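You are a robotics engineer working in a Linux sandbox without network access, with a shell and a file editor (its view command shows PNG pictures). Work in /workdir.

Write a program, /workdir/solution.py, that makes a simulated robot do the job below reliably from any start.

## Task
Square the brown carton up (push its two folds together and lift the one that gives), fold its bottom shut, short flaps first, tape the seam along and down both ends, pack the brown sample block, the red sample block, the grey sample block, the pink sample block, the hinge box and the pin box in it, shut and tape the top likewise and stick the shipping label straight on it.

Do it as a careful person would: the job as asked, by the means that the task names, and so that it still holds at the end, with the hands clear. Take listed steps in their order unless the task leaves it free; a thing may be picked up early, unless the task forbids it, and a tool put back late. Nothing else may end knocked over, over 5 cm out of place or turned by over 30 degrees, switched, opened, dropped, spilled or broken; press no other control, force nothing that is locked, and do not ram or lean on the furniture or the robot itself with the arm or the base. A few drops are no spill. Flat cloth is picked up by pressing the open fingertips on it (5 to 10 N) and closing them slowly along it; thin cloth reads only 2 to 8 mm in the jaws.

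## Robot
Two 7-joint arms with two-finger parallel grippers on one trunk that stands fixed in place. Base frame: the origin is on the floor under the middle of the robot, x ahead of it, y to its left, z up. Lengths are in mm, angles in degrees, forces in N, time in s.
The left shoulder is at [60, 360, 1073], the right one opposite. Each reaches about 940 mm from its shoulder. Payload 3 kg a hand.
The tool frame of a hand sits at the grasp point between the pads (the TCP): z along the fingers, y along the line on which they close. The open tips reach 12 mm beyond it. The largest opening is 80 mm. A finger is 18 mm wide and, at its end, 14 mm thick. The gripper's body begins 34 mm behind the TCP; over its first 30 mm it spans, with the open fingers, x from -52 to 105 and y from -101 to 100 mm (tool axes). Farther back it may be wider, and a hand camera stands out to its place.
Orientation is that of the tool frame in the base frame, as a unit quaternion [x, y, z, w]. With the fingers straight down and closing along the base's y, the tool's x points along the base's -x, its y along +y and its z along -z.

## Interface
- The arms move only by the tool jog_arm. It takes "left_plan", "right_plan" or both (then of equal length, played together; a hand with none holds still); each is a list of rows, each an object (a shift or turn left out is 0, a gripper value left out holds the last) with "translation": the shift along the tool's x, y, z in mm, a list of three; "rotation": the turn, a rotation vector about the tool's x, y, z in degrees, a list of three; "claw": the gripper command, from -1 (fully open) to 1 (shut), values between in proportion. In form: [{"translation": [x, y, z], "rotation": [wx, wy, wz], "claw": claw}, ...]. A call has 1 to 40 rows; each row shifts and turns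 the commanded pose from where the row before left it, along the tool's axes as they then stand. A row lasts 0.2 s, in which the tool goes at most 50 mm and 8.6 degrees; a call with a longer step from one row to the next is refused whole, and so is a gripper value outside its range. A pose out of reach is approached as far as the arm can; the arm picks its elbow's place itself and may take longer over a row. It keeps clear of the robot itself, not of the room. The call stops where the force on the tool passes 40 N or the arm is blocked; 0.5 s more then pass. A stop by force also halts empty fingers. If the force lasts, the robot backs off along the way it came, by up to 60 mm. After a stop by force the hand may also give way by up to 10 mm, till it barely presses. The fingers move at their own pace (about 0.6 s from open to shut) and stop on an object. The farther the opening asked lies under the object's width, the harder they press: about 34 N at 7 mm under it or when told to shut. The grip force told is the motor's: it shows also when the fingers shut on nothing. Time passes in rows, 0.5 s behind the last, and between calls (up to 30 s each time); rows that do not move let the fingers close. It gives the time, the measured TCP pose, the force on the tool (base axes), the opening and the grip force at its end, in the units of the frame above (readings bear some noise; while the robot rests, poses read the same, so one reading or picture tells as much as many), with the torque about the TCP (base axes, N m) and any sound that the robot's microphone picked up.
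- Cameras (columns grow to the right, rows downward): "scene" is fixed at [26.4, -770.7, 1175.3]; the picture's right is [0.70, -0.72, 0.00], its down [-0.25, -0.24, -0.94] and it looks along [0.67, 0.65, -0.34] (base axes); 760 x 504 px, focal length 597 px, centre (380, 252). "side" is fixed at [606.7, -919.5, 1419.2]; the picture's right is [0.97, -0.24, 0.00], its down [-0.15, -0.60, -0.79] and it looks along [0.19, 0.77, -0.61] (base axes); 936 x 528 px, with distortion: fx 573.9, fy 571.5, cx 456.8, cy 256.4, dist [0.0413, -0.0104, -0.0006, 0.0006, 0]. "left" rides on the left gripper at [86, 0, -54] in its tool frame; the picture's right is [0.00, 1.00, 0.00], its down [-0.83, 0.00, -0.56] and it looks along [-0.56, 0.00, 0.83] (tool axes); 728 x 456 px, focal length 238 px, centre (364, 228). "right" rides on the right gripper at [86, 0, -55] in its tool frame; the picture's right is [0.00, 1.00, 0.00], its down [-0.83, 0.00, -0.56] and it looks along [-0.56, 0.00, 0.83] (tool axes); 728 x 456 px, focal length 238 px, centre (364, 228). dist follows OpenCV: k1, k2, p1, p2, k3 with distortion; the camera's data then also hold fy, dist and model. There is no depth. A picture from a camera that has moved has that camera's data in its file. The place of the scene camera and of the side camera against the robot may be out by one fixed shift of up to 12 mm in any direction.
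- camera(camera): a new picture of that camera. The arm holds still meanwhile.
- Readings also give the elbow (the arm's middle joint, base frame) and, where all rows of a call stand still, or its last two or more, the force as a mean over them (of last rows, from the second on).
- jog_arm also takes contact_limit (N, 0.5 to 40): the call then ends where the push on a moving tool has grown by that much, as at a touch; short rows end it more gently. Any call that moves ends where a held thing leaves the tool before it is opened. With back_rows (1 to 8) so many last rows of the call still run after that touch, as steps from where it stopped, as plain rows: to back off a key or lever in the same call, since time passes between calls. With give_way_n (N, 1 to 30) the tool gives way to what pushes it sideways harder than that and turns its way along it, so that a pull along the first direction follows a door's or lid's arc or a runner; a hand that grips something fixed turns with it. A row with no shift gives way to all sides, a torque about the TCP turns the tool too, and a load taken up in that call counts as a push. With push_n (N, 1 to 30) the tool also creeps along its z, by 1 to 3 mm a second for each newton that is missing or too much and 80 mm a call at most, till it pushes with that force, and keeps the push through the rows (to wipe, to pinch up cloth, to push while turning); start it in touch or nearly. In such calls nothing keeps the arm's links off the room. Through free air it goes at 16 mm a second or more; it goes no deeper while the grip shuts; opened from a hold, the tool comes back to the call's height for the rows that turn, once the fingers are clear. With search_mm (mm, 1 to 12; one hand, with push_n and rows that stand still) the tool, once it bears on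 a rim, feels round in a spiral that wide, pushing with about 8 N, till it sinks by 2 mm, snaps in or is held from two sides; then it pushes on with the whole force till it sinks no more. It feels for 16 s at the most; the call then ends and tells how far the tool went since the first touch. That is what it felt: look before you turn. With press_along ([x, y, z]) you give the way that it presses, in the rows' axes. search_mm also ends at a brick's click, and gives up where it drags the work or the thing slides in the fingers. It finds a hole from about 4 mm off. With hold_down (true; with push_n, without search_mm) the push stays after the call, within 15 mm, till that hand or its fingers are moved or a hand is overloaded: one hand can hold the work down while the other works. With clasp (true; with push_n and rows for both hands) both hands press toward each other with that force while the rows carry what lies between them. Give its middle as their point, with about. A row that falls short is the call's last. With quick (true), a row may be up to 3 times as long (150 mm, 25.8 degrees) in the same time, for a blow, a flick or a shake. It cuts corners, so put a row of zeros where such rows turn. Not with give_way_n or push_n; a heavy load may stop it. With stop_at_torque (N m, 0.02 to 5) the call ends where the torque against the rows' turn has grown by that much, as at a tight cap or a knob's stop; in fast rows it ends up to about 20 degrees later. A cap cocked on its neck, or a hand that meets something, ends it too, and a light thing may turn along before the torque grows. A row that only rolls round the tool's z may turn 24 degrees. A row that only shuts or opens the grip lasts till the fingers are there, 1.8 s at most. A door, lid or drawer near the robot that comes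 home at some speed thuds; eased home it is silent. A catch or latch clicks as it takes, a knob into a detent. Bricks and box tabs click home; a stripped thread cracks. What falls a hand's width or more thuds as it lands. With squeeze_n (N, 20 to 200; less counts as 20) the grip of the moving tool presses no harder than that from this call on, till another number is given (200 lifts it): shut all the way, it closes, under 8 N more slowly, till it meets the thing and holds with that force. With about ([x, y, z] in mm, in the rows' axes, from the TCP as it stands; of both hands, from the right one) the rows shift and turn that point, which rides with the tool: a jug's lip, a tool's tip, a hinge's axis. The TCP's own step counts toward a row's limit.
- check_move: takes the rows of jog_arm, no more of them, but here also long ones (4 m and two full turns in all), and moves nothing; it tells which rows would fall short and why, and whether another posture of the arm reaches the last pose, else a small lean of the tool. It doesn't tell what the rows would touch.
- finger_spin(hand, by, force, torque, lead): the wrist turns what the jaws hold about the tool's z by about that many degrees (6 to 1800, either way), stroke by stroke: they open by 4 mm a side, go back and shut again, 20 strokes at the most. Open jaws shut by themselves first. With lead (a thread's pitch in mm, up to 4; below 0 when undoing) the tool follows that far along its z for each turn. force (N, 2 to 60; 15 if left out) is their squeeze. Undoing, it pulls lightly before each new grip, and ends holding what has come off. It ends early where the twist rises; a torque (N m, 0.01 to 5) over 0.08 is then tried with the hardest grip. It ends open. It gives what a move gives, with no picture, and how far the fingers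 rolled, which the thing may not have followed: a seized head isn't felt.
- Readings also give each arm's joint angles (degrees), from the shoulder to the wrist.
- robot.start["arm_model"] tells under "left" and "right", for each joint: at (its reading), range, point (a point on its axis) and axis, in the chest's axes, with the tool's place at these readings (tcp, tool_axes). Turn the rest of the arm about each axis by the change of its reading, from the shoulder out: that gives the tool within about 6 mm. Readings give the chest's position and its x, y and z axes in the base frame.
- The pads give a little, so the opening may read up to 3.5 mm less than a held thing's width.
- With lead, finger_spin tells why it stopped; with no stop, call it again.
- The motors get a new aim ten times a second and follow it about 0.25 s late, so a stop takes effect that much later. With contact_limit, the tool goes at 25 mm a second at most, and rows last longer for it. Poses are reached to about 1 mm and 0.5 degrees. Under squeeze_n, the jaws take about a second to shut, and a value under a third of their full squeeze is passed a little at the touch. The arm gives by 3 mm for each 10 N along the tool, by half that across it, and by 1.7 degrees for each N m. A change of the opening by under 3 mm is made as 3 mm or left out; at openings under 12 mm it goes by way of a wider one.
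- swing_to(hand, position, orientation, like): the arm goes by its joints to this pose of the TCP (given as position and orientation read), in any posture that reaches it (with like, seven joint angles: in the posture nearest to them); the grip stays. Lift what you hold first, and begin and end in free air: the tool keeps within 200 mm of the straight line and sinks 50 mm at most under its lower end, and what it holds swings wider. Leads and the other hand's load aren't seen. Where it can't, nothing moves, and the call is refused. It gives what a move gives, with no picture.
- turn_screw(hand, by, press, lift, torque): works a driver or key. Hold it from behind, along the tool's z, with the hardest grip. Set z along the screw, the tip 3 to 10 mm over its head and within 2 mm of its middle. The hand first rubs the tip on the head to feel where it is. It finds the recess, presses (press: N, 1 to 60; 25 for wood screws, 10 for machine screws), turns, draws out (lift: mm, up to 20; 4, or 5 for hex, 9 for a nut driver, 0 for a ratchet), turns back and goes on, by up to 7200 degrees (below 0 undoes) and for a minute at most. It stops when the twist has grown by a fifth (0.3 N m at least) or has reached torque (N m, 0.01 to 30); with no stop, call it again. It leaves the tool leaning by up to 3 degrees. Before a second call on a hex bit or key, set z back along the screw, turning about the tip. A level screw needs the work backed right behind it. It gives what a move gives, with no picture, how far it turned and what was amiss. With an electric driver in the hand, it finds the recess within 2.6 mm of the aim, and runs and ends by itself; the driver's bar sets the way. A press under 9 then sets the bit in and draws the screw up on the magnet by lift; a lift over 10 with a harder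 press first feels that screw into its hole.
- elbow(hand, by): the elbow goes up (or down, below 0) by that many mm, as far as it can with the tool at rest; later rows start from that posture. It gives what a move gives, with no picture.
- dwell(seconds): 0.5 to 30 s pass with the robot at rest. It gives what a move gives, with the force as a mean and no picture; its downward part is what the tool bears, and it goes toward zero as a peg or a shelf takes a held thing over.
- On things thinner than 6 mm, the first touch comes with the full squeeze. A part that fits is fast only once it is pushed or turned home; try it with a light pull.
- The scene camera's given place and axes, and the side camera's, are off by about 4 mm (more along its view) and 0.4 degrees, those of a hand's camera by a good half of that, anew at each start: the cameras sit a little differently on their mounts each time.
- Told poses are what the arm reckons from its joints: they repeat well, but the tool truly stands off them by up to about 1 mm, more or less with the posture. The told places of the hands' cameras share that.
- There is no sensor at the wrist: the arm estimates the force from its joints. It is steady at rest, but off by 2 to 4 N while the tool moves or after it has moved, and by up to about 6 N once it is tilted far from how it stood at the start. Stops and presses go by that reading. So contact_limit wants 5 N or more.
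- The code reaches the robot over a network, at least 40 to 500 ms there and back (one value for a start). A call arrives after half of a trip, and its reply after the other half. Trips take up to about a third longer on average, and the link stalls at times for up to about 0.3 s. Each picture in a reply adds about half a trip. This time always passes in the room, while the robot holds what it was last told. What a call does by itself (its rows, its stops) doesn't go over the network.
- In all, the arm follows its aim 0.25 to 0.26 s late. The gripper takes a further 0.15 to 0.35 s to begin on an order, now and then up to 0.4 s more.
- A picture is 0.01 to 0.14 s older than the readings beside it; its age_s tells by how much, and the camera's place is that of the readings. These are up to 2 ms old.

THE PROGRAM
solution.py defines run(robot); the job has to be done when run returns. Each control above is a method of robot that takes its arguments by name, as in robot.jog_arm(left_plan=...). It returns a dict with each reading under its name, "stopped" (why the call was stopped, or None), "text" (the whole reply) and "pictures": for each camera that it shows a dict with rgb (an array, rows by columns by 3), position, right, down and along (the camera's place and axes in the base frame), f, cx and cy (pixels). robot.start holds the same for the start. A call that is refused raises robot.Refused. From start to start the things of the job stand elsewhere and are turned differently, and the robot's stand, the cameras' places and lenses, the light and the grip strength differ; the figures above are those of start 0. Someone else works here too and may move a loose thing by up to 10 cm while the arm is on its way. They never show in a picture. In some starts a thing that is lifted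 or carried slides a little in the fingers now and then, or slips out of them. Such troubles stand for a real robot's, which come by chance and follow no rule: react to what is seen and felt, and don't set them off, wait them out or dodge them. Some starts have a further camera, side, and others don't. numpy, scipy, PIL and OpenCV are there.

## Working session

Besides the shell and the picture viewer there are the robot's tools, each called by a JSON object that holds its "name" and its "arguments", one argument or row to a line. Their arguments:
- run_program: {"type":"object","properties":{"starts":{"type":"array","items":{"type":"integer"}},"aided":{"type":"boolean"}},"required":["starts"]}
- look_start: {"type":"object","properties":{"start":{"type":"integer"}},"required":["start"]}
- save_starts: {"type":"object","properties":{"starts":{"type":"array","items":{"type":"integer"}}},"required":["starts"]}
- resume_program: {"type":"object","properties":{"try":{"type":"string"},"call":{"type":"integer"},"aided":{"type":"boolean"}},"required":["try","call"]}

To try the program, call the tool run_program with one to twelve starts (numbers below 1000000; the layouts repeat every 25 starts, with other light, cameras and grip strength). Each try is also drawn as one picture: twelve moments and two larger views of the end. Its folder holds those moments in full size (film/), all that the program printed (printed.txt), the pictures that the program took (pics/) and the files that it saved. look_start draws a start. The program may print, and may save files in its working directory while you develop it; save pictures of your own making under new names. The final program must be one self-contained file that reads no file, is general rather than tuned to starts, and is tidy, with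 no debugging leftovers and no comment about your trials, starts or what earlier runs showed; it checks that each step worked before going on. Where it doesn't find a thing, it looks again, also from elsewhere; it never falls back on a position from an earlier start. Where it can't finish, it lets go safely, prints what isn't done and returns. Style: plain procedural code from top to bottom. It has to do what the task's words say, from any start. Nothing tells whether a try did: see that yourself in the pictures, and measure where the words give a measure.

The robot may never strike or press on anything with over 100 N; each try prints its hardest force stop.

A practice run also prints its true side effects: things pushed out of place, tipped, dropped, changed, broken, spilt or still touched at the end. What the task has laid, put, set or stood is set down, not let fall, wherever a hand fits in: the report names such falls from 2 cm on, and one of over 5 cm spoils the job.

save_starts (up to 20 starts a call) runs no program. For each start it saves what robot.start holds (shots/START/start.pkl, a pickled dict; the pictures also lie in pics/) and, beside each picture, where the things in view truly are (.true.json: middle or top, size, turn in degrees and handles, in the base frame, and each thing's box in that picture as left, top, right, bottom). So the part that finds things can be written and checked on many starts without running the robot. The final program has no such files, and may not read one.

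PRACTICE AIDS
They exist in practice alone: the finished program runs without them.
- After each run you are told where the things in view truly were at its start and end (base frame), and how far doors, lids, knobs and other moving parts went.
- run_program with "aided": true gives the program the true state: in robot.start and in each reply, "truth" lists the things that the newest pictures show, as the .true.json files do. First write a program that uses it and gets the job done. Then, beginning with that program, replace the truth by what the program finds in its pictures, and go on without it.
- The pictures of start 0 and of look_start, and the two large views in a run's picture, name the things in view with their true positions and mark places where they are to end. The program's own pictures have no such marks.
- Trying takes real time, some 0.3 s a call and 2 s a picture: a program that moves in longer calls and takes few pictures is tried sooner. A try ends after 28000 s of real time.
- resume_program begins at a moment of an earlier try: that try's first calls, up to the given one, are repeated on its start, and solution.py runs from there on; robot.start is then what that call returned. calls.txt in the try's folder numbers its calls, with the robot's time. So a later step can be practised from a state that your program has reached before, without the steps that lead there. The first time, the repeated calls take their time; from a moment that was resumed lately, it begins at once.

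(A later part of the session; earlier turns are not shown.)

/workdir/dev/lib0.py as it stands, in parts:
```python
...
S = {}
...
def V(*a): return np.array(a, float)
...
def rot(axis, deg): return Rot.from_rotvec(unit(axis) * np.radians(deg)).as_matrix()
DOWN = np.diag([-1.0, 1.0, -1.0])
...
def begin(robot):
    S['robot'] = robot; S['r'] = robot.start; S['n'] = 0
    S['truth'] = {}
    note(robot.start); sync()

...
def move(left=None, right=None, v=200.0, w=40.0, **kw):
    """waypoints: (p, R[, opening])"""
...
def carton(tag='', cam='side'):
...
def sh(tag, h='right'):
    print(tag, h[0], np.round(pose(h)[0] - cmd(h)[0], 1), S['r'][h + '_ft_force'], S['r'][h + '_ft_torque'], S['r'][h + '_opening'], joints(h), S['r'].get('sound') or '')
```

```bash
cd /workdir; cat dev/lib0.py; cat dev/e8.py; ls runs/026_start2 runs/026_start2/pics; cat runs/026_start2/printed.txt | tail -40
```

```text
import json, pickle, time
import numpy as np
import cv2
from scipy.spatial.transform import Rotation as Rot

S = {}
HANDS = ("left", "right")
X, Y, Z = np.eye(3)

def V(*a): return np.array(a, float)
def unit(v): return np.asarray(v, float) / np.linalg.norm(v)
def rot(axis, deg): return Rot.from_rotvec(unit(axis) * np.radians(deg)).as_matrix()
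DOWN = np.diag([-1.0, 1.0, -1.0])
def frame(z, y=None, x=None):
    z = unit(z)
    if y is not None:
        y = unit(np.asarray(y, float) - z * np.dot(y, z)); x = np.cross(y, z)
    else:
        x = unit(np.asarray(x, float) - z * np.dot(x, z)); y = np.cross(z, x)
    return np.column_stack([x, y, z])

def begin(robot):
    S['robot'] = robot; S['r'] = robot.start; S['n'] = 0
    S['truth'] = {}
    note(robot.start); sync()

def sync():
    S['cmd'] = {h: pose(h) for h in HANDS}

def cmd(h): return S['cmd'][h][0].copy(), S['cmd'][h][1].copy()

def force(h): return np.array(S['r'][h + '_ft_force'])

def note(r):
    if 'left_position' in r or 'right_position' in r:
        S['r'] = {**S['r'], **r}
    S['last'] = r
    if 'left_position' in r:
        with open('trace.txt', 'a') as f:
            f.write(f"{r['clock']} " + ' | '.join(f"{r[h + '_position']} F{r[h + '_ft_force']} T{r[h + '_ft_torque']} o{r[h + '_opening']} q{[round(a) for a in r[h + '_joint angles']]}" for h in HANDS) + f" {r.get('stopped') or ''}\n")
        extra = [l for l in r.get('text', '').split('\n') if l.strip() and not l.startswith(('clock', 'left_', 'right_', 'chest', 'stopped', 'truth', 'taken', 'left joints', 'right joints'))]
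        if extra and S.get('talk', True): print('  TEXT', ' / '.join(extra)[:300])
    tr = r.get('truth')
    if tr:
        for t in (tr['things'] if isinstance(tr, dict) else tr):
            S['truth'][t['name']] = t
    return r

def pose(h):
    r = S['r']
    return np.array(r[h + '_position'], float), Rot.from_quat(r[h + '_orientation']).as_matrix()

def claw_of(mm): return float(np.clip(1 - mm / 40.0, -1, 1))

def move(left=None, right=None, v=200.0, w=40.0, **kw):
    """waypoints: (p, R[, opening])"""
    plans = {h: pl for h, pl in (("left", left), ("right", right)) if pl is not None}
    for h in plans:
        if isinstance(plans[h], tuple): plans[h] = [plans[h]]
    n = max(len(p) for p in plans.values())
    cur = {h: cmd(h) for h in plans}
    rows = {h: [] for h in plans}
    for i in range(n):
        k = 1; tg = {}
        for h, pl in plans.items():
            wp = pl[min(i, len(pl) - 1)]
            p = cur[h][0] if wp[0] is None else np.asarray(wp[0], float)
            R = cur[h][1] if wp[1] is None else wp[1]
            rv = Rot.from_matrix(cur[h][1].T @ R).as_rotvec()
            tg[h] = (p, R, rv, wp[2] if len(wp) > 2 else None)
            k = max(k, int(np.ceil(np.linalg.norm(p - cur[h][0]) / (v * 0.2) - 1e-6)), int(np.ceil(np.degrees(np.linalg.norm(rv)) / (w * 0.2) - 1e-6)))
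        for h in plans:
            p, R, rv, op = tg[h]
            for j in range(k):
                Rj = cur[h][1] @ Rot.from_rotvec(rv * j / k).as_matrix()
                row = {"translation": (Rj.T @ (p - cur[h][0]) / k).tolist(), "rotation": np.degrees(rv / k).tolist()}
                if op is not None: row["claw"] = claw_of(op)
                rows[h].append(row)
            cur[h] = (p, R)
    total = len(next(iter(rows.values())))
    for a in range(0, total, 40):
        r = note(S['robot'].jog_arm(**{h + "_plan": rows[h][a:a + 40] for h in rows}, **kw))
        if r['stopped']:
            print('  STOPPED', r['stopped'][:95]); sync(); return r
        if 'out of reach' in r['text']:
            sync(); return r
    S['cmd'].update(cur)
    return r

def grip(h, mm, **kw):
    return note(S['robot'].jog_arm(**{h + "_plan": [{"claw": claw_of(mm)}]}, **kw))

def show(tag=''):
    r = S['r']
    o = f"[{tag}] t={r['clock']}"
    for h in HANDS:
        p, R = pose(h)
        o += f" | {h[0]} p={np.round(p,1).tolist()} F={r[h+'_ft_force']} op={r[h+'_opening']}"
    print(o)

def snap(cam, name=None):
    r = note(S['robot'].camera(camera=cam))
    p = r['pictures'][cam]
    if name:
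        pickle.dump({'pic': p, 'r': {k: v for k, v in S['r'].items() if k != 'pictures'}}, open(f'{name}.pkl', 'wb'))
    return p

CAM_OFF = V(86, 0, -54)
def look_pose(eye, target, roll_right):
    """tool pose that puts the camera at eye, looking at target, picture's right toward roll_right"""
    al = unit(np.asarray(target, float) - eye)
    rt = unit(np.asarray(roll_right, float) - al * np.dot(roll_right, al))
    dn = np.cross(al, rt)
    C = np.column_stack([V(0, 1, 0), unit(V(-.8275, 0, -.5614)), unit(V(-.5614, 0, .8275))])
    R = np.column_stack([rt, dn, al]) @ C.T
    return eye - R @ CAM_OFF, R

def truth(name=None):
    tr = S['last'].get('truth') or []
    for t in tr: S['truth'][t['name']] = t
    return S['truth'].get(name)

def carton(tag='', cam='side'):
    if cam: snap(cam)
    now = {t['name'].replace('brown carton', '').strip(): t for t in S['last']['truth'] if 'carton' in t['name']}
    c = now.get('', {})
    o = f"<{tag}> c={c.get('centre')} yaw={c.get('yaw')} tilt={c.get('tilt')} "
    o += ' '.join(f"{''.join(w[0] for w in n.split())}={t['now']:.0f}" for n, t in sorted(now.items()) if 'now' in t)
    print(o)
    return now

def swing(h, p, R, like=None):
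    kw = dict(like=[float(a) for a in like]) if like is not None else {}
    r = note(S['robot'].swing_to(hand=h, position=[float(a) for a in p], orientation=Rot.from_matrix(R).as_quat().tolist(), **kw))
    if r['stopped']: print('  SWING STOPPED', r['stopped'][:95])
    S['cmd'][h] = pose(h)
    return r

def joints(h): return [round(a) for a in S['r'][h + '_joint angles']]
def sh(tag, h='right'):
    print(tag, h[0], np.round(pose(h)[0] - cmd(h)[0], 1), S['r'][h + '_ft_force'], S['r'][h + '_ft_torque'], S['r'][h + '_opening'], joints(h), S['r'].get('sound') or '')

def run(robot):
    begin(robot)
    B = rot(Z, -3); R = B @ DOWN; w = V(633, -361, 927)
    at = lambda op, z: (w + B @ V(25, -3 + op / 2, z), R, op)
    move(left=(V(560, 150, 1080), DOWN), right=at(64, 110))
    move(right=at(64, 20), v=80); sh('over'); carton('over', 'scene')
    move(right=at(64, -26), v=40); sh('down'); carton('down', 'right')
    for op in (50, 38, 28, 20, 14):
        move(right=[at(op, -26)] * 2, v=30); sh(op); print(S['r']['right_grip_force']); carton(op, 'right')
    move(right=[at(30, -26), at(50, -26), at(64, -26)], v=30); move(right=at(64, 60), v=60); carton('set', 'right')
runs/026_start2:
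calls.txt
film
film.png
pics
printed.txt
solution.py
trace.txt

runs/026_start2/pics:
145_scene.json
145_scene.png
148_scene.json
148_scene.png
150_right.json
150_right.png
152_right.json
152_right.png
154_right.json
154_right.png
156_right.json
156_right.png
159_right.json
159_right.png
161_right.json
161_right.png
164_right.json
164_right.png
over r [ 0.4 -0.7 -0.8] [-0.7, 0.4, 0.9] [0.02, 0.07, -0.04] 63.6 [15, 18, -13, 115, 5, 48, 2] 
<over> c=[553.0, -233.0, 876.0] yaw=-93.0 tilt=90 bbf=-1 bw=92 fbf=-2 lbf=69 rbf=84 rtf=0 rw=88
  TEXT stops so far: 1, the hardest at 50 N
  STOPPED stopped in row 6 (right hand): the force on the tool passed its limit at 50 N (the readings are
down r [0. 0. 0.] [0.1, -0.1, 4.9] [-0.08, 0.11, -0.06] 63.6 [16, 19, -13, 115, 3, 45, 4] 
<down> c=[556.0, -235.0, 876.0] yaw=-93.0 tilt=90 bbf=-1 bw=92 fbf=-2 lbf=69 rbf=93 rtf=0 rw=88
  TEXT stops so far: 2, the hardest at 50 N
  STOPPED stopped in row 5 (right hand): the force on the tool passed its limit at 48 N (the readings are
50 r [0. 0. 0.] [-0.4, -0.2, 4.2] [-0.03, 0.09, -0.14] 50.1 [15, 19, -13, 115, 4, 45, 4] 
0.3
<50> c=[556.0, -233.0, 876.0] yaw=-92.0 tilt=90 bbf=-1 bw=92 fbf=-2 lbf=68 rbf=94 rtf=0 rw=88
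  TEXT stops so far: 3, the hardest at 50 N
  STOPPED stopped in row 6 (right hand): the force on the tool passed its limit at 49 N (the readings are
38 r [0. 0. 0.] [0.2, -0.3, 6.5] [-0.04, 0.08, 0.0] 38.4 [14, 19, -13, 115, 4, 45, 3] 
1.0
<38> c=[555.0, -235.0, 876.0] yaw=-91.0 tilt=90 bbf=-1 bw=92 fbf=-1 lbf=68 rbf=94 rtf=0 rw=88
  TEXT stops so far: 4, the hardest at 52 N
  STOPPED stopped in row 6 (right hand): the force on the tool passed its limit at 52 N (the readings are
28 r [0. 0. 0.] [-0.3, 0.1, 7.3] [0.06, 0.15, -0.11] 28.5 [13, 19, -13, 115, 4, 45, 2] 
1.2
<28> c=[554.0, -236.0, 876.0] yaw=-91.0 tilt=90 bbf=-1 bw=92 fbf=-1 lbf=68 rbf=95 rtf=0 rw=88
  TEXT stops so far: 5, the hardest at 52 N
  STOPPED stopped in row 6 (right hand): the force on the tool passed its limit at 49 N (the readings are
20 r [0. 0. 0.] [1.2, 0.8, 7.2] [-0.05, 0.21, -0.01] 19.8 [13, 19, -13, 115, 4, 45, 1] 
1.7
<20> c=[554.0, -235.0, 877.0] yaw=-90.0 tilt=90 bbf=-1 btf=-0 bw=92 fbf=-1 rbf=96 rtf=0 rw=88
  TEXT stops so far: 6, the hardest at 52 N
  STOPPED stopped in row 3 (right hand): the force on the tool passed its limit at 40 N (the readings are
14 r [0. 0. 0.] [-0.3, -2.1, 5.4] [0.1, 0.06, -0.2] 15.0 [13, 20, -13, 114, 4, 45, 1] 
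3.8
<14> c=[555.0, -233.0, 876.0] yaw=-90.0 tilt=90 bbf=-1 btf=0 bw=92 fbf=-1 rbf=97 rtf=0 rw=88
  TEXT stops so far: 7, the hardest at 52 N
  STOPPED stopped in row 6 (right hand): the force on the tool passed its limit at 48 N (the readings are
  TEXT stops so far: 7, the hardest at 52 N
<set> c=[552.0, -235.0, 876.0] yaw=-90.0 tilt=90 bbf=-1 bw=92 fbf=-1 lbf=68 rbf=70 rtf=0 rw=88
```

```bash
cd /workdir; cat runs/026_start2/trace.txt | cut -c1-330; ls runs/026_start2/film; cat dev/geo.py; cat dev/e5.py dev/e6.py dev/e7.py
```

```text
155.3 [645.5, -152.4, 1061.6] F[-1.1, 0.0, 2.7] T[0.02, -0.1, -0.18] o0.0 q[27, 44, 13, 60, 22, 72, 5] | [645.8, -327.8, 1061.5] F[0.5, -0.7, -1.8] T[0.18, 0.12, -0.13] o0.0 q[4, 16, -11, 99, 29, 83, -39] 
158.4 [560.4, 148.7, 1080.0] F[0.2, 0.7, 0.4] T[-0.14, -0.15, 0.0] o0.0 q[22, -1, 1, 118, 0, 63, 23] | [659.8, -333.3, 1037.0] F[0.1, -0.2, 0.3] T[-0.06, -0.05, -0.1] o63.6 q[16, 11, -14, 110, 3, 59, 3] 
160.2 [560.4, 148.8, 1080.0] F[0.1, 0.7, 0.5] T[-0.14, -0.17, -0.02] o0.0 q[22, -1, 1, 118, 0, 63, 23] | [659.9, -334.0, 946.2] F[-0.7, 0.4, 0.9] T[0.02, 0.07, -0.04] o63.6 q[15, 18, -13, 115, 5, 48, 2] 
162.2 [560.6, 148.2, 1080.4] F[0.4, -0.1, 0.7] T[-0.07, -0.07, -0.11] o0.0 q[22, -1, 1, 118, 0, 63, 23] | [666.0, -334.4, 935.8] F[0.1, -0.1, 4.9] T[-0.08, 0.11, -0.06] o63.6 q[16, 19, -13, 115, 3, 45, 4] stopped in row 6 (right hand): the force on the tool passed its limit at 50 N (the readings are from after the stop); the com
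164.1 [560.6, 148.2, 1080.4] F[0.4, 0.4, 1.3] T[-0.16, -0.04, 0.0] o0.0 q[22, -1, 1, 118, 0, 63, 23] | [667.5, -338.2, 935.3] F[-0.4, -0.2, 4.2] T[-0.03, 0.09, -0.14] o50.1 q[15, 19, -13, 115, 4, 45, 4] stopped in row 5 (right hand): the force on the tool passed its limit at 48 N (the readings are from after the stop); the comma
165.9 [560.5, 148.5, 1080.4] F[-0.1, 0.6, 1.4] T[-0.11, -0.1, -0.02] o0.0 q[22, -1, 1, 118, 0, 63, 23] | [668.2, -343.5, 935.5] F[0.2, -0.3, 6.5] T[-0.04, 0.08, 0.0] o38.4 q[14, 19, -13, 115, 4, 45, 3] stopped in row 6 (right hand): the force on the tool passed its limit at 49 N (the readings are from after the stop); the comman
167.8 [560.5, 148.5, 1080.4] F[-0.6, 0.2, 1.0] T[-0.08, -0.14, -0.02] o0.0 q[22, -1, 1, 118, 0, 63, 23] | [668.5, -348.6, 935.8] F[-0.3, 0.1, 7.3] T[0.06, 0.15, -0.11] o28.5 q[13, 19, -13, 115, 4, 45, 2] stopped in row 6 (right hand): the force on the tool passed its limit at 52 N (the readings are from after the stop); the comm
169.6 [560.5, 148.6, 1080.4] F[-0.5, 0.3, 0.6] T[-0.06, -0.04, -0.04] o0.0 q[22, -1, 1, 118, 0, 63, 23] | [668.7, -351.2, 935.7] F[1.2, 0.8, 7.2] T[-0.05, 0.21, -0.01] o19.8 q[13, 19, -13, 115, 4, 45, 1] stopped in row 6 (right hand): the force on the tool passed its limit at 49 N (the readings are from after the stop); the comm
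171.0 [560.6, 148.4, 1080.3] F[-0.2, -0.1, 0.3] T[-0.03, -0.04, -0.01] o0.0 q[22, -1, 1, 118, 0, 63, 23] | [669.3, -352.5, 936.0] F[-0.3, -2.1, 5.4] T[0.1, 0.06, -0.2] o15.0 q[13, 20, -13, 114, 4, 45, 1] stopped in row 3 (right hand): the force on the tool passed its limit at 40 N (the readings are from after the stop); the comm
172.9 [560.5, 148.5, 1080.4] F[-0.8, 0.3, 0.6] T[-0.08, -0.08, -0.01] o0.0 q[22, -1, 1, 118, 0, 63, 23] | [669.4, -351.5, 935.7] F[-0.7, 1.2, 9.0] T[0.04, 0.01, 0.01] o30.0 q[13, 19, -12, 115, 4, 45, 1] stopped in row 6 (right hand): the force on the tool passed its limit at 48 N (the readings are from after the stop); the comma
174.5 [560.8, 148.2, 1080.2] F[0.1, 0.6, 0.0] T[-0.11, -0.03, 0.05] o0.0 q[22, -1, 1, 118, 0, 63, 23] | [658.6, -333.7, 985.3] F[0.7, -0.1, -0.3] T[0.06, -0.06, -0.16] o64.2 q[14, 14, -12, 114, 4, 53, 3] 
00_155s.png
01_155s.png
02_155s.png
03_155s.png
04_155s.png
05_160s.png
06_160s.png
07_170s.png
08_170s.png
09_170s.png
10_175s.png
11_175s.png
import numpy as np
from lib0 import V, rot, X, Y, Z
def parts(op):
    o = op / 2
    return {'body': ((-32, -101, -104), (32, 101, -34)), 'block': ((-52, -22, -94), (-32, 22, -34)), 'cam': ((67, -18, -73), (105, 18, -35)), 'stick': ((32, -6, -98), (72, 6, -60)),
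            'wrist': ((-46, -46, -260), (46, 46, -104)), 'f+': ((-9, o, -12), (9, o + 14, 12)), 'f-': ((-9, -o - 14, -12), (9, -o, 12)),
            's+': ((-10, o + 3, -34), (10, o + 26, -12)), 's-': ((-10, -o - 26, -34), (10, -o - 3, -12))}
def panel(o, a, b, step=4):
    na, nb = int(np.linalg.norm(a) / step) + 2, int(np.linalg.norm(b) / step) + 2
    return (o + np.linspace(0, 1, na)[:, None, None] * a + np.linspace(0, 1, nb)[None, :, None] * b).reshape(-1, 3)
def box(L=0, R=0, N=0, F=0):
    """box frame: origin at rim centre, long axis y; flap angles (0 upright, 90 shut)"""
    s, c = lambda d: np.sin(np.radians(d)), lambda d: np.cos(np.radians(d))
    return {'L': panel(V(-79, 120, -4), 158 * X, 86 * V(0, -s(L), c(L))), 'R': panel(V(-79, -120, -4), 158 * X, 86 * V(0, s(R), c(R))),
            'N': panel(V(-85, -120, 0), 240 * Y, 86 * V(s(N), 0, c(N))), 'F': panel(V(85, -120, 0), 240 * Y, 86 * V(-s(F), 0, c(F))),
            'walls': np.vstack([panel(V(x, -120, -101), 240 * Y, 101 * Z) for x in (-85, 85)] + [panel(V(-85, y, -101), 170 * X, 97 * Z) for y in (-120, 120)]),
            'floor': panel(V(-85, -120, -97), 170 * X, 240 * Y, 8)}
def clear(p, R, op, pans, below=12):
    out = {}
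    for pn, P in pans.items():
        Q = (P - p) @ R
        for hn, (lo, hi) in parts(op).items():
            d = np.maximum(np.array(lo) - Q, Q - np.array(hi))
            sd = (np.linalg.norm(np.maximum(d, 0), axis=1) + np.minimum(d.max(1), 0)).min() - 1.75
            if sd < below: out[hn + ':' + pn] = int(round(sd))
    return out

def square(x=715):
    R = frame(-Z, x=Y)
    move(left=[(V(x, -66, 900), R, 20), (V(x, -66, 757), R, 20)], right=[(V(x, -515, 900), R, 20), (V(x, -515, 757), R, 20)])
    move(left=(V(x, -76, 754), R), right=(V(x, -504, 757), R), v=30)
    def at(th, d=2.5, back=0):
        a = np.radians(th)
        tilt = np.clip((th - 25) * 0.8, 0, 20); shift = np.clip((th - 15) * 2.0, 0, 80)
        RL = rot(X, -tilt) @ R
        prof = [RL @ V(*q) + V(0, 0, 11) for q in ((-52, 0, -34), (-52, 0, -94))]
        need = max([9] + [-q[1] + 3.5 / np.sin(a) - q[2] / np.tan(a) for q in prof if a > 0.3])
        q = V(x, -504 + d + 170 * (1 - np.cos(a)) - 3 * np.sin(a) - shift - back, 757 + 170 * (np.sin(a) - 0.035))
        return dict(left=(V(x, -85 + need - d - shift, 754.5), RL), right=(q, R))
    def path(ths, v=50):
        k = [at(t) for t in ths]
        move(left=[a['left'] for a in k], right=[a['right'] for a in k], v=v)
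    for th, d in ((2, 15), (8, 15), (14, 10), (20, 7), (30, 5), (45, 3)):
        move(**at(th, d), v=20)
    path(np.arange(45, 114.1, 69 / 8)); carton('up', 'right')
    path(np.arange(105, 44, -10))
    move(right=(cmd('right')[0] - 15 * Y, R), left=(cmd('left')[0] + 10 * Y, None), v=30)
    move(right=(cmd('right')[0] + 100 * Z, R), left=(cmd('left')[0] + V(0, 30, 200), R))
    move(right=(V(500, -620, 1100), DOWN))
    return carton('set')

def run(robot):
    begin(robot)
    e = V(600, -347, 867)
    F = lambda t, az=20: rot(Y, t) @ rot(Z, az) @ frame(X, x=Y)
    grip('right', 36)
    move(right=(V(520, -380, 1000), frame(-Z, x=Y)), left=(V(560, 200, 1080), DOWN))
    swing('right', e + V(-50, -18, 40), F(25), [21, 5, -23, 151, 148, 46, -65]); sh('swung')
    move(right=[(e + V(-25, -10, 6), F(15)), (e + V(6, 0, 0), F(15))], v=60); sh('at')
    piv = V(872, -347, 740)
    arc = lambda t: piv + rot(Y, t) @ (e + V(6, 0, 0) - piv)
    move(right=[(arc(3), F(15), 20), (arc(8), F(15), 10), (arc(14), F(15), 0)], v=50); grip('right', 0); sh('grip'); carton('grip', 'scene')
    move(right=(V(640, -335, 1040), F(40)), v=100, w=25); move(right=[(V(680, -280, 1075), F(70)), (V(720, -220, 1040), F(90))], v=100, w=25)
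    sync(); move(right=(V(720, -220, 1008), F(90)), v=60); sh('down')
    grip('right', 30); move(right=(V(720, -220, 1100), None)); carton('free', 'scene')
    c = V(643, -241, 0)
    def at(th, z, op=None):
        R = rot(Z, th - 90) @ DOWN
        return dict(left=(c + V(0, 121, z), R) + ((op,) if op is not None else ()), right=(c + V(0, -121, z), R) + ((op,) if op is not None else ()))
    move(right=(c + V(0, -121, 1100), rot(Z, -27) @ DOWN, 50))
    move(**at(63, 1080, 50)); move(**at(63, 1000, 50), v=80); sh('at', 'left'); sh('at'); carton('at', 'scene')
    th = 63
    for peak in (135, 150, 165):
        move(**at(th, 1000, 0)); move(**at(th, 1000, 0)); move(**at(th, 1005, 0))
        move(**at(peak, 1005), w=25); sh(peak, 'left'); sh(peak); carton(peak, 'scene')
        move(**at(85, 1001), w=25); move(**at(85, 1001, 80)); move(**at(85, 1001, 80))
        th = carton('set', 'left')['left wall']['now']
        move(**at(th, 1000, 80))

def shorts(c, ph, r, back=0):
    out = {}
    a = np.radians(ph)
    for h, s in (('right', 1), ('left', -1)):
        R = rot(Z, 25 * s) @ rot(X, 30 * s) @ DOWN
        d = V(0, s * np.sin(a), np.cos(a)); n = V(0, -s * np.cos(a), np.sin(a))
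        tip = c + V(4, -120 * s, -4) + r * d + (2 + back) * n
        corners = np.array([[x, y, 0] for x in (-9, 9) for y in (-14, 14)]) @ R.T
        out[h] = (tip - 12 * R[:, 2] - n * (corners @ n).min(), R, 0)
    return out

def both(ks, **kw): return move(left=[k['left'] for k in ks], right=[k['right'] for k in ks], **kw)

def run(robot):
    begin(robot)
    c = V(640, -240, 927)
    move(left=(cmd('left')[0] + 60 * Z, None), right=(cmd('right')[0] + 60 * Z, None))
    k = shorts(c, 0, 130, 30); both([k]); both([shorts(c, 0, 65, 15)])
    rad = lambda ph: np.interp(ph, [0, 45, 90, 115], [65, 58, 48, 42])
    cur = 0
    for peak in (30, 60, 90, 115, 135):
        for ph in np.arange(cur, peak + 1, 15):
            both([shorts(c, ph, rad(ph))], v=50)
        both([shorts(c, peak, rad(peak))], v=50)
        sh(peak, 'left'); sh(peak); carton(peak, 'left')
        cur = max(0, peak - 70)
        both([shorts(c, ph, rad(ph)) for ph in np.linspace(peak, cur, 6)] + [shorts(c, cur, rad(cur), 5)], v=80)
        carton('set', 'left'); print(S['r']['left_ft_force'], S['r']['right_ft_force'])
    both([shorts(c, 30, 130, 20)]); carton('end', 'left'); carton('end', 'scene')

def both(ks, **kw): return move(left=[k['left'] for k in ks], right=[k['right'] for k in ks], **kw)
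B = rot(Z, -3)
def longs(ph, out=0, op=0, r=68):
    k = {}
    for h, s, hinge in (('left', 1, V(553, -232, 927)), ('right', -1, V(726, -247, 927))):
        T = B @ rot(Y, s * ph)
        k[h] = (hinge + T @ V(0, s * (110 + out), r), T @ frame(-s * Y, x=Z), op)
    return k

def run(robot):
    begin(robot)
    k = longs(0, 60, 30)
    move(left=(cmd('left')[0] + V(0, 80, 40), None, 30), right=(cmd('right')[0] + V(0, -80, 40), None, 30))
    move(left=(k['left'][0] + 60 * Z, k['left'][1]), right=(k['right'][0] + 60 * Z, k['right'][1]))
    both([k, longs(0, 0, 30)], v=80); sh('at', 'left'); sh('at')
    both([longs(0)]); both([longs(0)])
    for ph in (10, 20, 30, 45, 60, 70):
        both([longs(ph - 5), longs(ph)], v=40, w=20); sh(ph, 'left'); sh(ph); carton(ph, 'scene')
    both([longs(55), longs(40), longs(40, 0, 30), longs(40, 0, 30), longs(40, 0, 30)], v=40, w=20); both([longs(40, 60, 30)], v=60); carton('set', 'scene'); carton('set', 'right')
```

View /workdir/runs/026_start2/film.png

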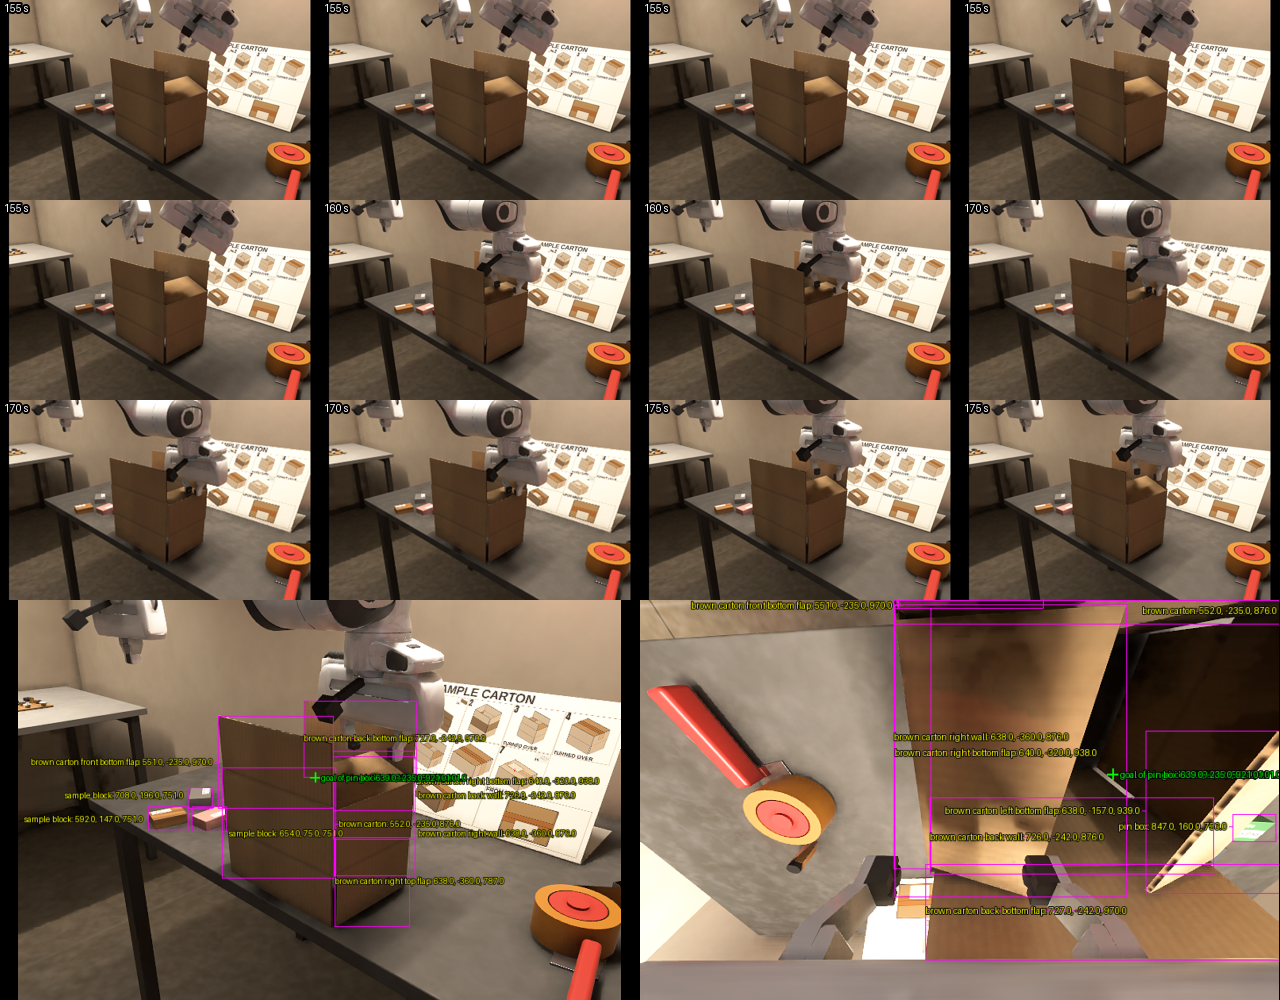

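```bash
cd /workdir; cat > dev/e8.py <<'EOF'

def run(robot):
    begin(robot)
    B = rot(Z, -3); R = B @ DOWN; w = V(633, -361, 927)
    at = lambda op, z, gap=3: (w + B @ V(27, -gap + op / 2, z), R, op)
    move(left=(V(560, 150, 1080), DOWN), right=at(76, 110, 14))
    move(right=at(76, 20, 14), v=80); sh('over'); carton('over', 'scene')
    move(right=at(76, 0, 14), v=40); sh('down'); carton('down', 'right')
    move(right=at(62, -12, 8), v=40); sh('down'); carton('down', 'right')
    move(right=at(50, -26, 5), v=40); sh('down'); carton('down', 'right')
    for op in (38, 28, 20, 14):
        move(right=[at(op, -26)] * 2, v=30); sh(op); print(S['r']['right_grip_force']); carton(op, 'right')
    move(right=[at(30, -26), at(50, -26, 5), at(64, -26, 5)], v=30); move(right=at(64, 60, 5), v=60); carton('set', 'right')
EOF
dev/mk.sh lib0.py e8.py; cat dev/mk.sh
```

```text
built
#!/bin/bash
cd /workdir/dev; cat "$@" > /workdir/solution.py; python3 -m py_compile /workdir/solution.py && echo built
```

{"name": "resume_program", "arguments": {
  "try": "024_start2",
  "call": 117,
  "aided": true
}}

```text
start 2: the program ran to its end; ended at 173 s after 20 calls; force stops 0; side effects: none; picture: runs/027_start2/film.png
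truly, at the start (base frame, mm): brown carton middle [735.0, -205.0, 742.0], turned -90.0 degrees; sample block middle [592.0, 147.0, 751.0], turned 164.0 degrees; brown carton inside top [690.0, -205.0, 828.0], turned -90.0 degrees; sample block middle [670.0, -5.0, 751.0], turned -103.0 degrees; sample block middle [708.0, 196.0, 751.0], turned 53.0 degrees; sample block middle [654.0, 75.0, 751.0], turned 2.0 degrees; hinge box middle [773.0, 30.0, 756.0], turned -86.0 degrees; pin box middle [847.0, 160.0, 756.0], turned 83.0 degrees; shipping label middle [865.0, 25.0, 815.0], turned -90.0 degrees; brown carton back bottom flap middle [641.0, -375.0, 752.0], turned to 0.0 degrees (shut 90.0, open 0.0); brown carton right bottom flap middle [645.0, -410.0, 745.0], turned to -0.0 degrees (shut 90.0, open 0.0); brown carton back wall middle [735.0, -375.0, 752.0], turned to 178.0 degrees (shut 90.0, open 0.0); brown carton front bottom flap middle [641.0, -205.0, 742.0], turned to 0.0 degrees (shut 90.0, open 0.0); brown carton left bottom flap middle [645.0, -170.0, 749.0], turned to 0.0 degrees (shut 90.0, open 0.0); brown carton right wall middle [735.0, -410.0, 745.0], turned to 2.0 degrees (shut 90.0, open 0.0); brown carton left wall middle [735.0, -170.0, 749.0], turned to 2.0 degrees (shut 90.0, open 0.0)
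truly, at the end (base frame, mm): brown carton middle [548.0, -237.0, 876.0], turned -91.0 degrees; sample block middle [592.0, 147.0, 751.0], turned 164.0 degrees; brown carton inside top [635.0, -239.0, 921.0], turned -91.0 degrees; sample block middle [670.0, -5.0, 751.0], turned -103.0 degrees; sample block middle [708.0, 196.0, 751.0], turned 53.0 degrees; sample block middle [654.0, 75.0, 751.0], turned 2.0 degrees; hinge box middle [773.0, 30.0, 756.0], turned -86.0 degrees; pin box middle [847.0, 160.0, 756.0], turned 83.0 degrees; shipping label middle [865.0, 25.0, 815.0], turned -90.0 degrees; brown carton right bottom flap middle [635.0, -320.0, 923.0], turned to 90.4 degrees (shut 90.0, open 0.0); brown carton back bottom flap middle [723.0, -246.0, 970.0], turned to -1.4 degrees (shut 90.0, open 0.0); brown carton right wall middle [632.0, -364.0, 876.0], turned to 88.2 degrees (shut 90.0, open 0.0); brown carton front bottom flap middle [547.0, -237.0, 970.0], turned to -1.4 degrees (shut 90.0, open 0.0); brown carton back wall middle [722.0, -246.0, 876.0], turned to 91.8 degrees (shut 90.0, open 0.0); brown carton left bottom flap middle [636.0, -160.0, 939.0], turned to 68.4 degrees (shut 90.0, open 0.0); brown carton right top flap middle [632.0, -363.0, 787.0], turned to 0.4 degrees (shut 90.0, open 0.0)
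truly, parts that move: brown carton back bottom flap turns from 90 (shut) to 0 (open) degrees: 0 at the start, -1.4 to 0 on the way, -1.4 at the end; brown carton right bottom flap turns from 90 (shut) to 0 (open) degrees: -0 at the start, -0 to 166.2 on the way, 90.4 at the end; brown carton back wall turns from 90 (shut) to 0 (open) degrees: 178 at the start, 90.7 to 178 on the way, 91.8 at the end; brown carton front bottom flap turns from 90 (shut) to 0 (open) degrees: 0 at the start, -1.5 to 0 on the way, -1.4 at the end; brown carton left bottom flap turns from 90 (shut) to 0 (open) degrees: 0 at the start, 0 to 68.8 on the way, 68.4 at the end; brown carton right wall turns from 90 (shut) to 0 (open) degrees: 2 at the start, 2 to 89.3 on the way, 88.2 at the end; brown carton left wall turns from 90 (shut) to 0 (open) degrees: 2 at the start, 2 to 87.8 on the way, 87.8 at the end; brown carton right top flap turns from 90 (shut) to 0 (open) degrees: 0.4 at the start, 0.4 to 0.4 on the way, 0.4 at the end
over r [ 0.3 -0.5 -0.4] [-1.8, 0.3, -0.2] [0.15, -0.19, -0.01] 75.6 [14, 18, -13, 114, 5, 48, 1] 
<over> c=[553.0, -233.0, 876.0] yaw=-93.0 tilt=90 bbf=-1 bw=92 fbf=-2 lbf=69 rbf=84 rtf=0 rw=88
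down r [ 0.7 -0.7  0.6] [-0.5, -1.0, 2.4] [0.17, 0.04, -0.09] 75.6 [14, 20, -13, 115, 6, 46, 1] 
<down> c=[553.0, -233.0, 876.0] yaw=-93.0 tilt=90 bbf=-1 bw=92 fbf=-2 lbf=69 rbf=99 rtf=0 rw=88
down r [ 0.6 -0.7  0. ] [0.2, -1.3, 1.9] [0.16, 0.21, 0.0] 61.5 [14, 21, -12, 115, 6, 45, 0] 
<down> c=[552.0, -236.0, 876.0] yaw=-93.0 tilt=90 bbf=-1 btf=1 bw=92 fbf=-2 rbf=112 rtf=0 rw=88
down r [0.6 0.3 1.3] [0.6, 0.0, 3.3] [0.26, 0.19, 0.04] 49.5 [13, 22, -12, 116, 7, 43, 0] 
<down> c=[551.0, -235.0, 876.0] yaw=-92.0 tilt=90 bbf=-1 btf=1 bw=91 fbf=-1 rbf=128 rtf=0 rw=89
38 r [0.3 0.3 0.6] [0.1, 0.9, 1.5] [0.03, 0.08, 0.03] 38.4 [13, 22, -12, 116, 7, 43, -1] 
3.1
<38> c=[550.0, -236.0, 876.0] yaw=-92.0 tilt=90 bbf=-1 btf=0 bw=91 fbf=-1 rbf=135 rtf=0 rw=89
  STOPPED stopped in row 2 (right hand): the held thing left the tool; the commanded pose is now the meas
28 r [0. 0. 0.] [0.6, -0.3, 2.6] [0.07, 0.08, 0.04] 27.6 [12, 22, -12, 116, 7, 43, -1] 
3.9
<28> c=[549.0, -236.0, 876.0] yaw=-92.0 tilt=90 bbf=-1 btf=1 bw=91 fbf=-1 rbf=146 rtf=0 rw=89
  STOPPED stopped in row 2 (right hand): the held thing left the tool; the commanded pose is now the meas
20 r [0. 0. 0.] [1.0, 0.2, -0.6] [0.01, 0.19, 0.03] 18.9 [12, 22, -12, 116, 7, 42, -1] 
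4.3
<20> c=[548.0, -236.0, 876.0] yaw=-92.0 tilt=90 bbf=-1 btf=1 bw=91 fbf=-1 rbf=156 rtf=0 rw=89
  STOPPED stopped in row 2 (right hand): the held thing left the tool; the commanded pose is now the meas
14 r [0. 0. 0.] [0.7, 0.1, -0.9] [0.12, 0.13, 0.02] 12.0 [12, 22, -12, 116, 7, 42, -2] 
4.0
<14> c=[548.0, -235.0, 876.0] yaw=-91.0 tilt=90 bbf=-1 btf=1 bw=91 fbf=-1 rbf=166 rtf=0 rw=89
<set> c=[548.0, -237.0, 876.0] yaw=-91.0 tilt=90 bbf=-1 bw=92 fbf=-1 lbf=68 rbf=90 rtf=0 rw=88
```

```bash
cd /workdir
cat dev/kin.py; cat dev/e4.py; cat dev/t2.py | head -60
```

```text
import numpy as np
from scipy.spatial.transform import Rotation as Rot
DH = [(0, 333, 0), (0, 0, -90), (0, 316, 90), (82.5, 0, 90), (-82.5, 384, -90), (0, 0, 90), (88, 0, 90)]
LO = np.radians([-164, -99, -164, -174, -164, 1, -164]); HI = np.radians([164, 99, 164, -6, 164, 213, 164])
def q_of(h, a):
    a = np.array(a, float); s = 1 if h == 'right' else -1
    return np.radians([s * a[0], a[1], s * a[2], -a[3], s * a[4], 180 - a[5], 45 + s * a[6]])
def a_of(h, q):
    d = np.degrees(q); s = 1 if h == 'right' else -1
    return np.array([s * d[0], d[1], s * d[2], -d[3], s * d[4], 180 - d[5], s * (d[6] - 45)])
def fk(h, q):
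    T = np.eye(4); T[:3, 3] = [60, 360 if h == 'left' else -360, 740]; Ts = []
    for (a, d, al), t in zip(DH, q):
        ca, sa = np.cos(np.radians(al)), np.sin(np.radians(al)); c, s = np.cos(t), np.sin(t)
        T = T @ np.array([[c, -s, 0, a], [s * ca, c * ca, -sa, -sa * d], [s * sa, c * sa, ca, ca * d], [0, 0, 0, 1]]); Ts.append(T)
    E = np.eye(4); E[:3, :3] = Rot.from_euler('z', 135, degrees=True).as_matrix(); E[2, 3] = 207
    Ts.append(T @ E)
    return Ts
def jac(Ts):
    p = Ts[-1][:3, 3]
    return np.array([np.r_[np.cross(T[:3, 2], p - T[:3, 3]) / 1000, T[:3, 2] * .3] for T in Ts[:7]]).T

MID = (LO + HI) / 2
def step_ik(h, q, p, R, iters=30, null=0.0):
    for _ in range(iters):
        Ts = fk(h, q); E = Ts[-1]
        e = np.r_[(p - E[:3, 3]) / 1000, .3 * Rot.from_matrix(R @ E[:3, :3].T).as_rotvec()]
        err = np.linalg.norm(e)
        if err < 2e-5 and not null: break
        J = jac(Ts)
        m = np.minimum(q - LO, HI - q)
        g = np.where(m < 0.5, np.sign(MID - q) * (0.5 - m), 0)
        Jp = J.T @ np.linalg.inv(J @ J.T + 1e-5 * np.eye(6) + 0.05 * err**2 * np.eye(6))
        dq = Jp @ e + (np.eye(7) - Jp @ J) @ g * null
        dq *= min(1, 0.3 / (np.abs(dq).max() + 1e-9))
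        q = np.clip(q + dq, LO, HI)
    E = fk(h, q)[-1]
    return q, np.linalg.norm(np.r_[(p - E[:3, 3]), 300 * Rot.from_matrix(R @ E[:3, :3].T).as_rotvec()])
def margin(q): return np.degrees(np.minimum(q - LO, HI - q).min())
def solve(h, p, R, n=12):
    rng = np.random.default_rng(0); out = []
    for i in range(n):
        q = np.radians([0, 20, 0, -100, 0, 120, 45]) + rng.uniform(-1, 1, 7) * np.radians([40, 20, 50, 20, 150, 40, 150])
        q, e = step_ik(h, np.clip(q, LO, HI), p, R, 50, 0.3); q, e = step_ik(h, q, p, R, 10)
        if e < 1: out.append(q)
    return sorted(out, key=lambda q: -margin(q))
def follow(h, q, poses, null=0.1):
    qs = []; worst = 0
    for p, R in poses:
        q, e = step_ik(h, q, p, R, 4, null); q, e = step_ik(h, q, p, R, 6); qs.append(q); worst = max(worst, e)
    return qs, worst
def interp(wps, mm=15, deg=5):
    out = [wps[0]]
    for (p0, R0), (p1, R1) in zip(wps, wps[1:]):
        rv = Rot.from_matrix(R0.T @ R1).as_rotvec()
        k = int(max(1, np.linalg.norm(p1 - p0) / mm, np.degrees(np.linalg.norm(rv)) / deg) + .999)
        out += [(p0 + (p1 - p0) * j / k, R0 @ Rot.from_rotvec(rv * j / k).as_matrix()) for j in range(1, k + 1)]
    return out
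BALLS = [(2, (0, 0, -80), 62), (2, (0, 0, -160), 62), (2, (82, 50, 0), 58), (3, (0, 0, 45), 58), (3, (-82, 80, 0), 62),
         (4, (0, 0, -220), 60), (4, (0, 50, -160), 42), (4, (0, 80, -100), 30), (4, (0, 85, -50), 32), (4, (0, 65, 0), 55), (5, (0, 0, 5), 55),
         (5, (88, 30, 0), 50), (5, (88, -10, 0), 50), (6, (0, 0, 75), 48), (6, (42, 42, 84), 30)]
BALLS += [(7, (0, y, z), 33) for y in (-70, -35, 0, 35, 70) for z in (-66, -85)] + [(7, (-35, 0, -55), 22), (7, (-35, 0, -80), 22), (7, (86, 0, -54), 20), (7, (55, 0, -75), 14), (7, (0, 0, -10), 20)]
def balls(h, q):
    Ts = fk(h, q)
    return np.array([np.r_[Ts[i][:3, :3] @ c + Ts[i][:3, 3], r] for i, c, r in BALLS])
def gap(a, b): return (np.linalg.norm(a[:, None, :3] - b[None, :, :3], axis=2) - a[:, None, 3] - b[None, :, 3]).min()
def box_gap(b, lo, hi): return (np.linalg.norm(np.maximum(0, np.maximum(np.array(lo) - b[:, :3], b[:, :3] - hi)), axis=1) - b[:, 3]).min()
def table_gap(b): return box_gap(b[:-1], (535, -1000, 600), (1200, 500, 740))
def best_path(h, wps, n=12, top=2):
    P = interp(wps); res = []
    for q in solve(h, *P[0], n):
        if any(np.abs(q - r[3]).max() < .3 for r in res): continue
        qs, e = follow(h, q, P)
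        res.append((e, min(map(margin, qs)), qs, q))
    res.sort(key=lambda r: (r[0] > 1, -r[1]))
    if not res: print(h, 'start unreachable')
    for e, m, qs, q in res[:top]:
        print(h, f'err {e:.1f} margin {m:.0f} elbow {min(a_of(h, q)[3] for q in qs):.0f} table {min(table_gap(balls(h, q)) for q in qs):.0f}', np.round(a_of(h, qs[0])).astype(int).tolist(), '->', np.round(a_of(h, qs[-1])).astype(int).tolist())
    return res

def _rz(t):
    c, s, o = np.cos(t), np.sin(t), np.zeros_like(t)
    return np.stack([np.stack([c, -s, o], -1), np.stack([s, c, o], -1), np.stack([o, o, o + 1], -1)], -2)
RX90 = np.array([[1., 0, 0], [0, 0, -1], [0, 1, 0]])
def postures(h, p, R, step=2.0):
    """all joint sets (n x 7) that reach the pose, sampled along the last joint"""
    q7 = np.radians(np.arange(-164, 164.1, step))
    sh = np.array([60, 360 if h == 'left' else -360, 1073.])
    R6 = R @ _rz(np.array(-np.radians(135))) @ _rz(-q7) @ RX90.T
    s = sh - (p - 207 * R[:, 2] - 88 * R6[:, :, 0])
    s6 = np.einsum('nji,nj->ni', R6, s)
    L1, L2 = np.hypot(316, 82.5), np.hypot(384, 82.5)
    with np.errstate(invalid='ignore'):
        q4 = np.arccos((L1 ** 2 + L2 ** 2 - (s ** 2).sum(1)) / (2 * L1 * L2)) + np.arctan2(316, 82.5) + np.arctan2(384, 82.5) - 2 * np.pi
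        sx = -82.5 * np.cos(q4) - 316 * np.sin(q4) + 82.5; sz = 82.5 * np.sin(q4) - 316 * np.cos(q4) - 384
        d = np.arccos(sz / np.hypot(s6[:, 0], s6[:, 1]))
    out = []
    for sg in (1, -1):
        q6 = (np.arctan2(s6[:, 0], s6[:, 1]) + sg * d) % (2 * np.pi)
        R5 = R6 @ _rz(-q6) @ RX90.T
        s5 = np.einsum('nji,nj->ni', R5, s)
        q5 = np.arctan2(-s5[:, 1] / sx, s5[:, 0] / sx)
        R3 = R5 @ _rz(-q5) @ RX90 @ _rz(-q4) @ RX90.T
        for k in (1, -1):
            out.append(np.column_stack([np.arctan2(k * R3[:, 1, 2], k * R3[:, 0, 2]), k * np.arccos(np.clip(R3[:, 2, 2], -1, 1)), np.arctan2(k * R3[:, 2, 1], -k * R3[:, 2, 0]), q4, q5, q6, q7]))
    q = np.vstack(out)
    return q[((q > LO) & (q < HI)).all(1)]
def margins(q): return np.degrees(np.minimum(q - LO, HI - q).min(-1))
def best(h, p, R, k=2, tab=10):
    q = postures(h, p, R); q = q[np.argsort(-margins(q))]; out = []
    for a in q:
        if all(np.abs(a - b).max() > 1.5 for b in out) and table_gap(balls(h, a)) > tab: out.append(a)
        if len(out) == k: break
    return ' ; '.join(f"m{margin(a):.0f} {np.round(a_of(h, a)).astype(int).tolist()}" for a in out)

def tape(tag=''):
    for t in S['last'].get('truth') or []:
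        if 'tape' in t['name']: print('   ', tag, {k: v for k, v in t.items() if k not in ('box', 'size', 'handles', 'foot_top_z')})
def sh(tag, h='right'):
    print(tag, np.round(pose(h)[0] - cmd(h)[0], 1), S['r'][h + '_ft_force'], S['r'][h + '_ft_torque'], S['r'][h + '_opening'], S['r'].get('sound') or '')

def run(robot):
    begin(robot)
    R = rot(Z, 10) @ DOWN
    u = rot(Z, 10) @ X
    g = V(640, -659, 767) + 48 * u
    RL = frame(-Z, x=Y)
    move(right=[(g + 150 * Z, R, 50), (g, R, 50)], left=[(V(660, -140, 950), RL, 20), (V(660, -140, 775), RL, 20)])
    for k in range(3):
        grip('right', 0); sh('grip')
        move(right=(g + 25 * Z, R), v=40); sh('lift')
        if S['r']['right_opening'] > 15: break
        move(right=[(g + 25 * Z, R, 50), (g + 25 * Z, R, 50), (g, R, 50)], v=40)
    move(right=(g + 100 * Z, R), v=100)
    move(left=(V(660, -140, 755), RL), v=50); show('hold')
    Rh = frame(rot(Z, 60) @ X, x=Z); d = -Rh[:, 1]; p = V(820, -465, 0)
    move(right=[(V(650, -500, 1050), rot(Z, -60) @ DOWN), (p + 1050 * Z, Rh), (p + 975 * Z, Rh)], v=150, w=25); sh('over')
    snap('left'); tape()
    for z in (957, 952, 947, 944):
        move(right=(p + z * Z, Rh), v=30); sh(z)
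    snap('left'); tape()
    for s in (10, 30, 60, 100):
        move(right=(p + s * d + 944 * Z, Rh), v=40); sh(s)
    snap('left'); snap('scene'); tape()
    for z in (960, 980, 1010):
        move(right=(p + s * d + z * Z, Rh), v=40); sh(z)
    snap('left'); snap('scene'); tape()
    move(right=(p + 150 * d + z * Z, Rh), v=40); sh(z)
    snap('left'); snap('scene'); snap('right'); tape()
    print(S['last']['text'][:600])
from lib0 import *
from geo import *
for yaw in (0,25,35):
  for al in (30,45):
    print('yaw',yaw,'lean',al)
    for ph,r in ((0,65),(45,55),(90,45),(115,42),(135,42)):
        a=np.radians(ph)
        R=rot(Z,yaw)@rot(X,al)@DOWN
        d=V(0,np.sin(a),np.cos(a)); n=V(0,-np.cos(a),np.sin(a))
        tip=V(10,-120,-4)+r*d+2*n
        corners=np.array([[x,y,12] for x in(-9,9) for y in(-14,14)])@R.T
        p=tip-R@V(0,0,12)-n*((corners-R@V(0,0,12))@n).min()
        print('  ',ph,clear(p,R,0,box(R=ph),6))
```

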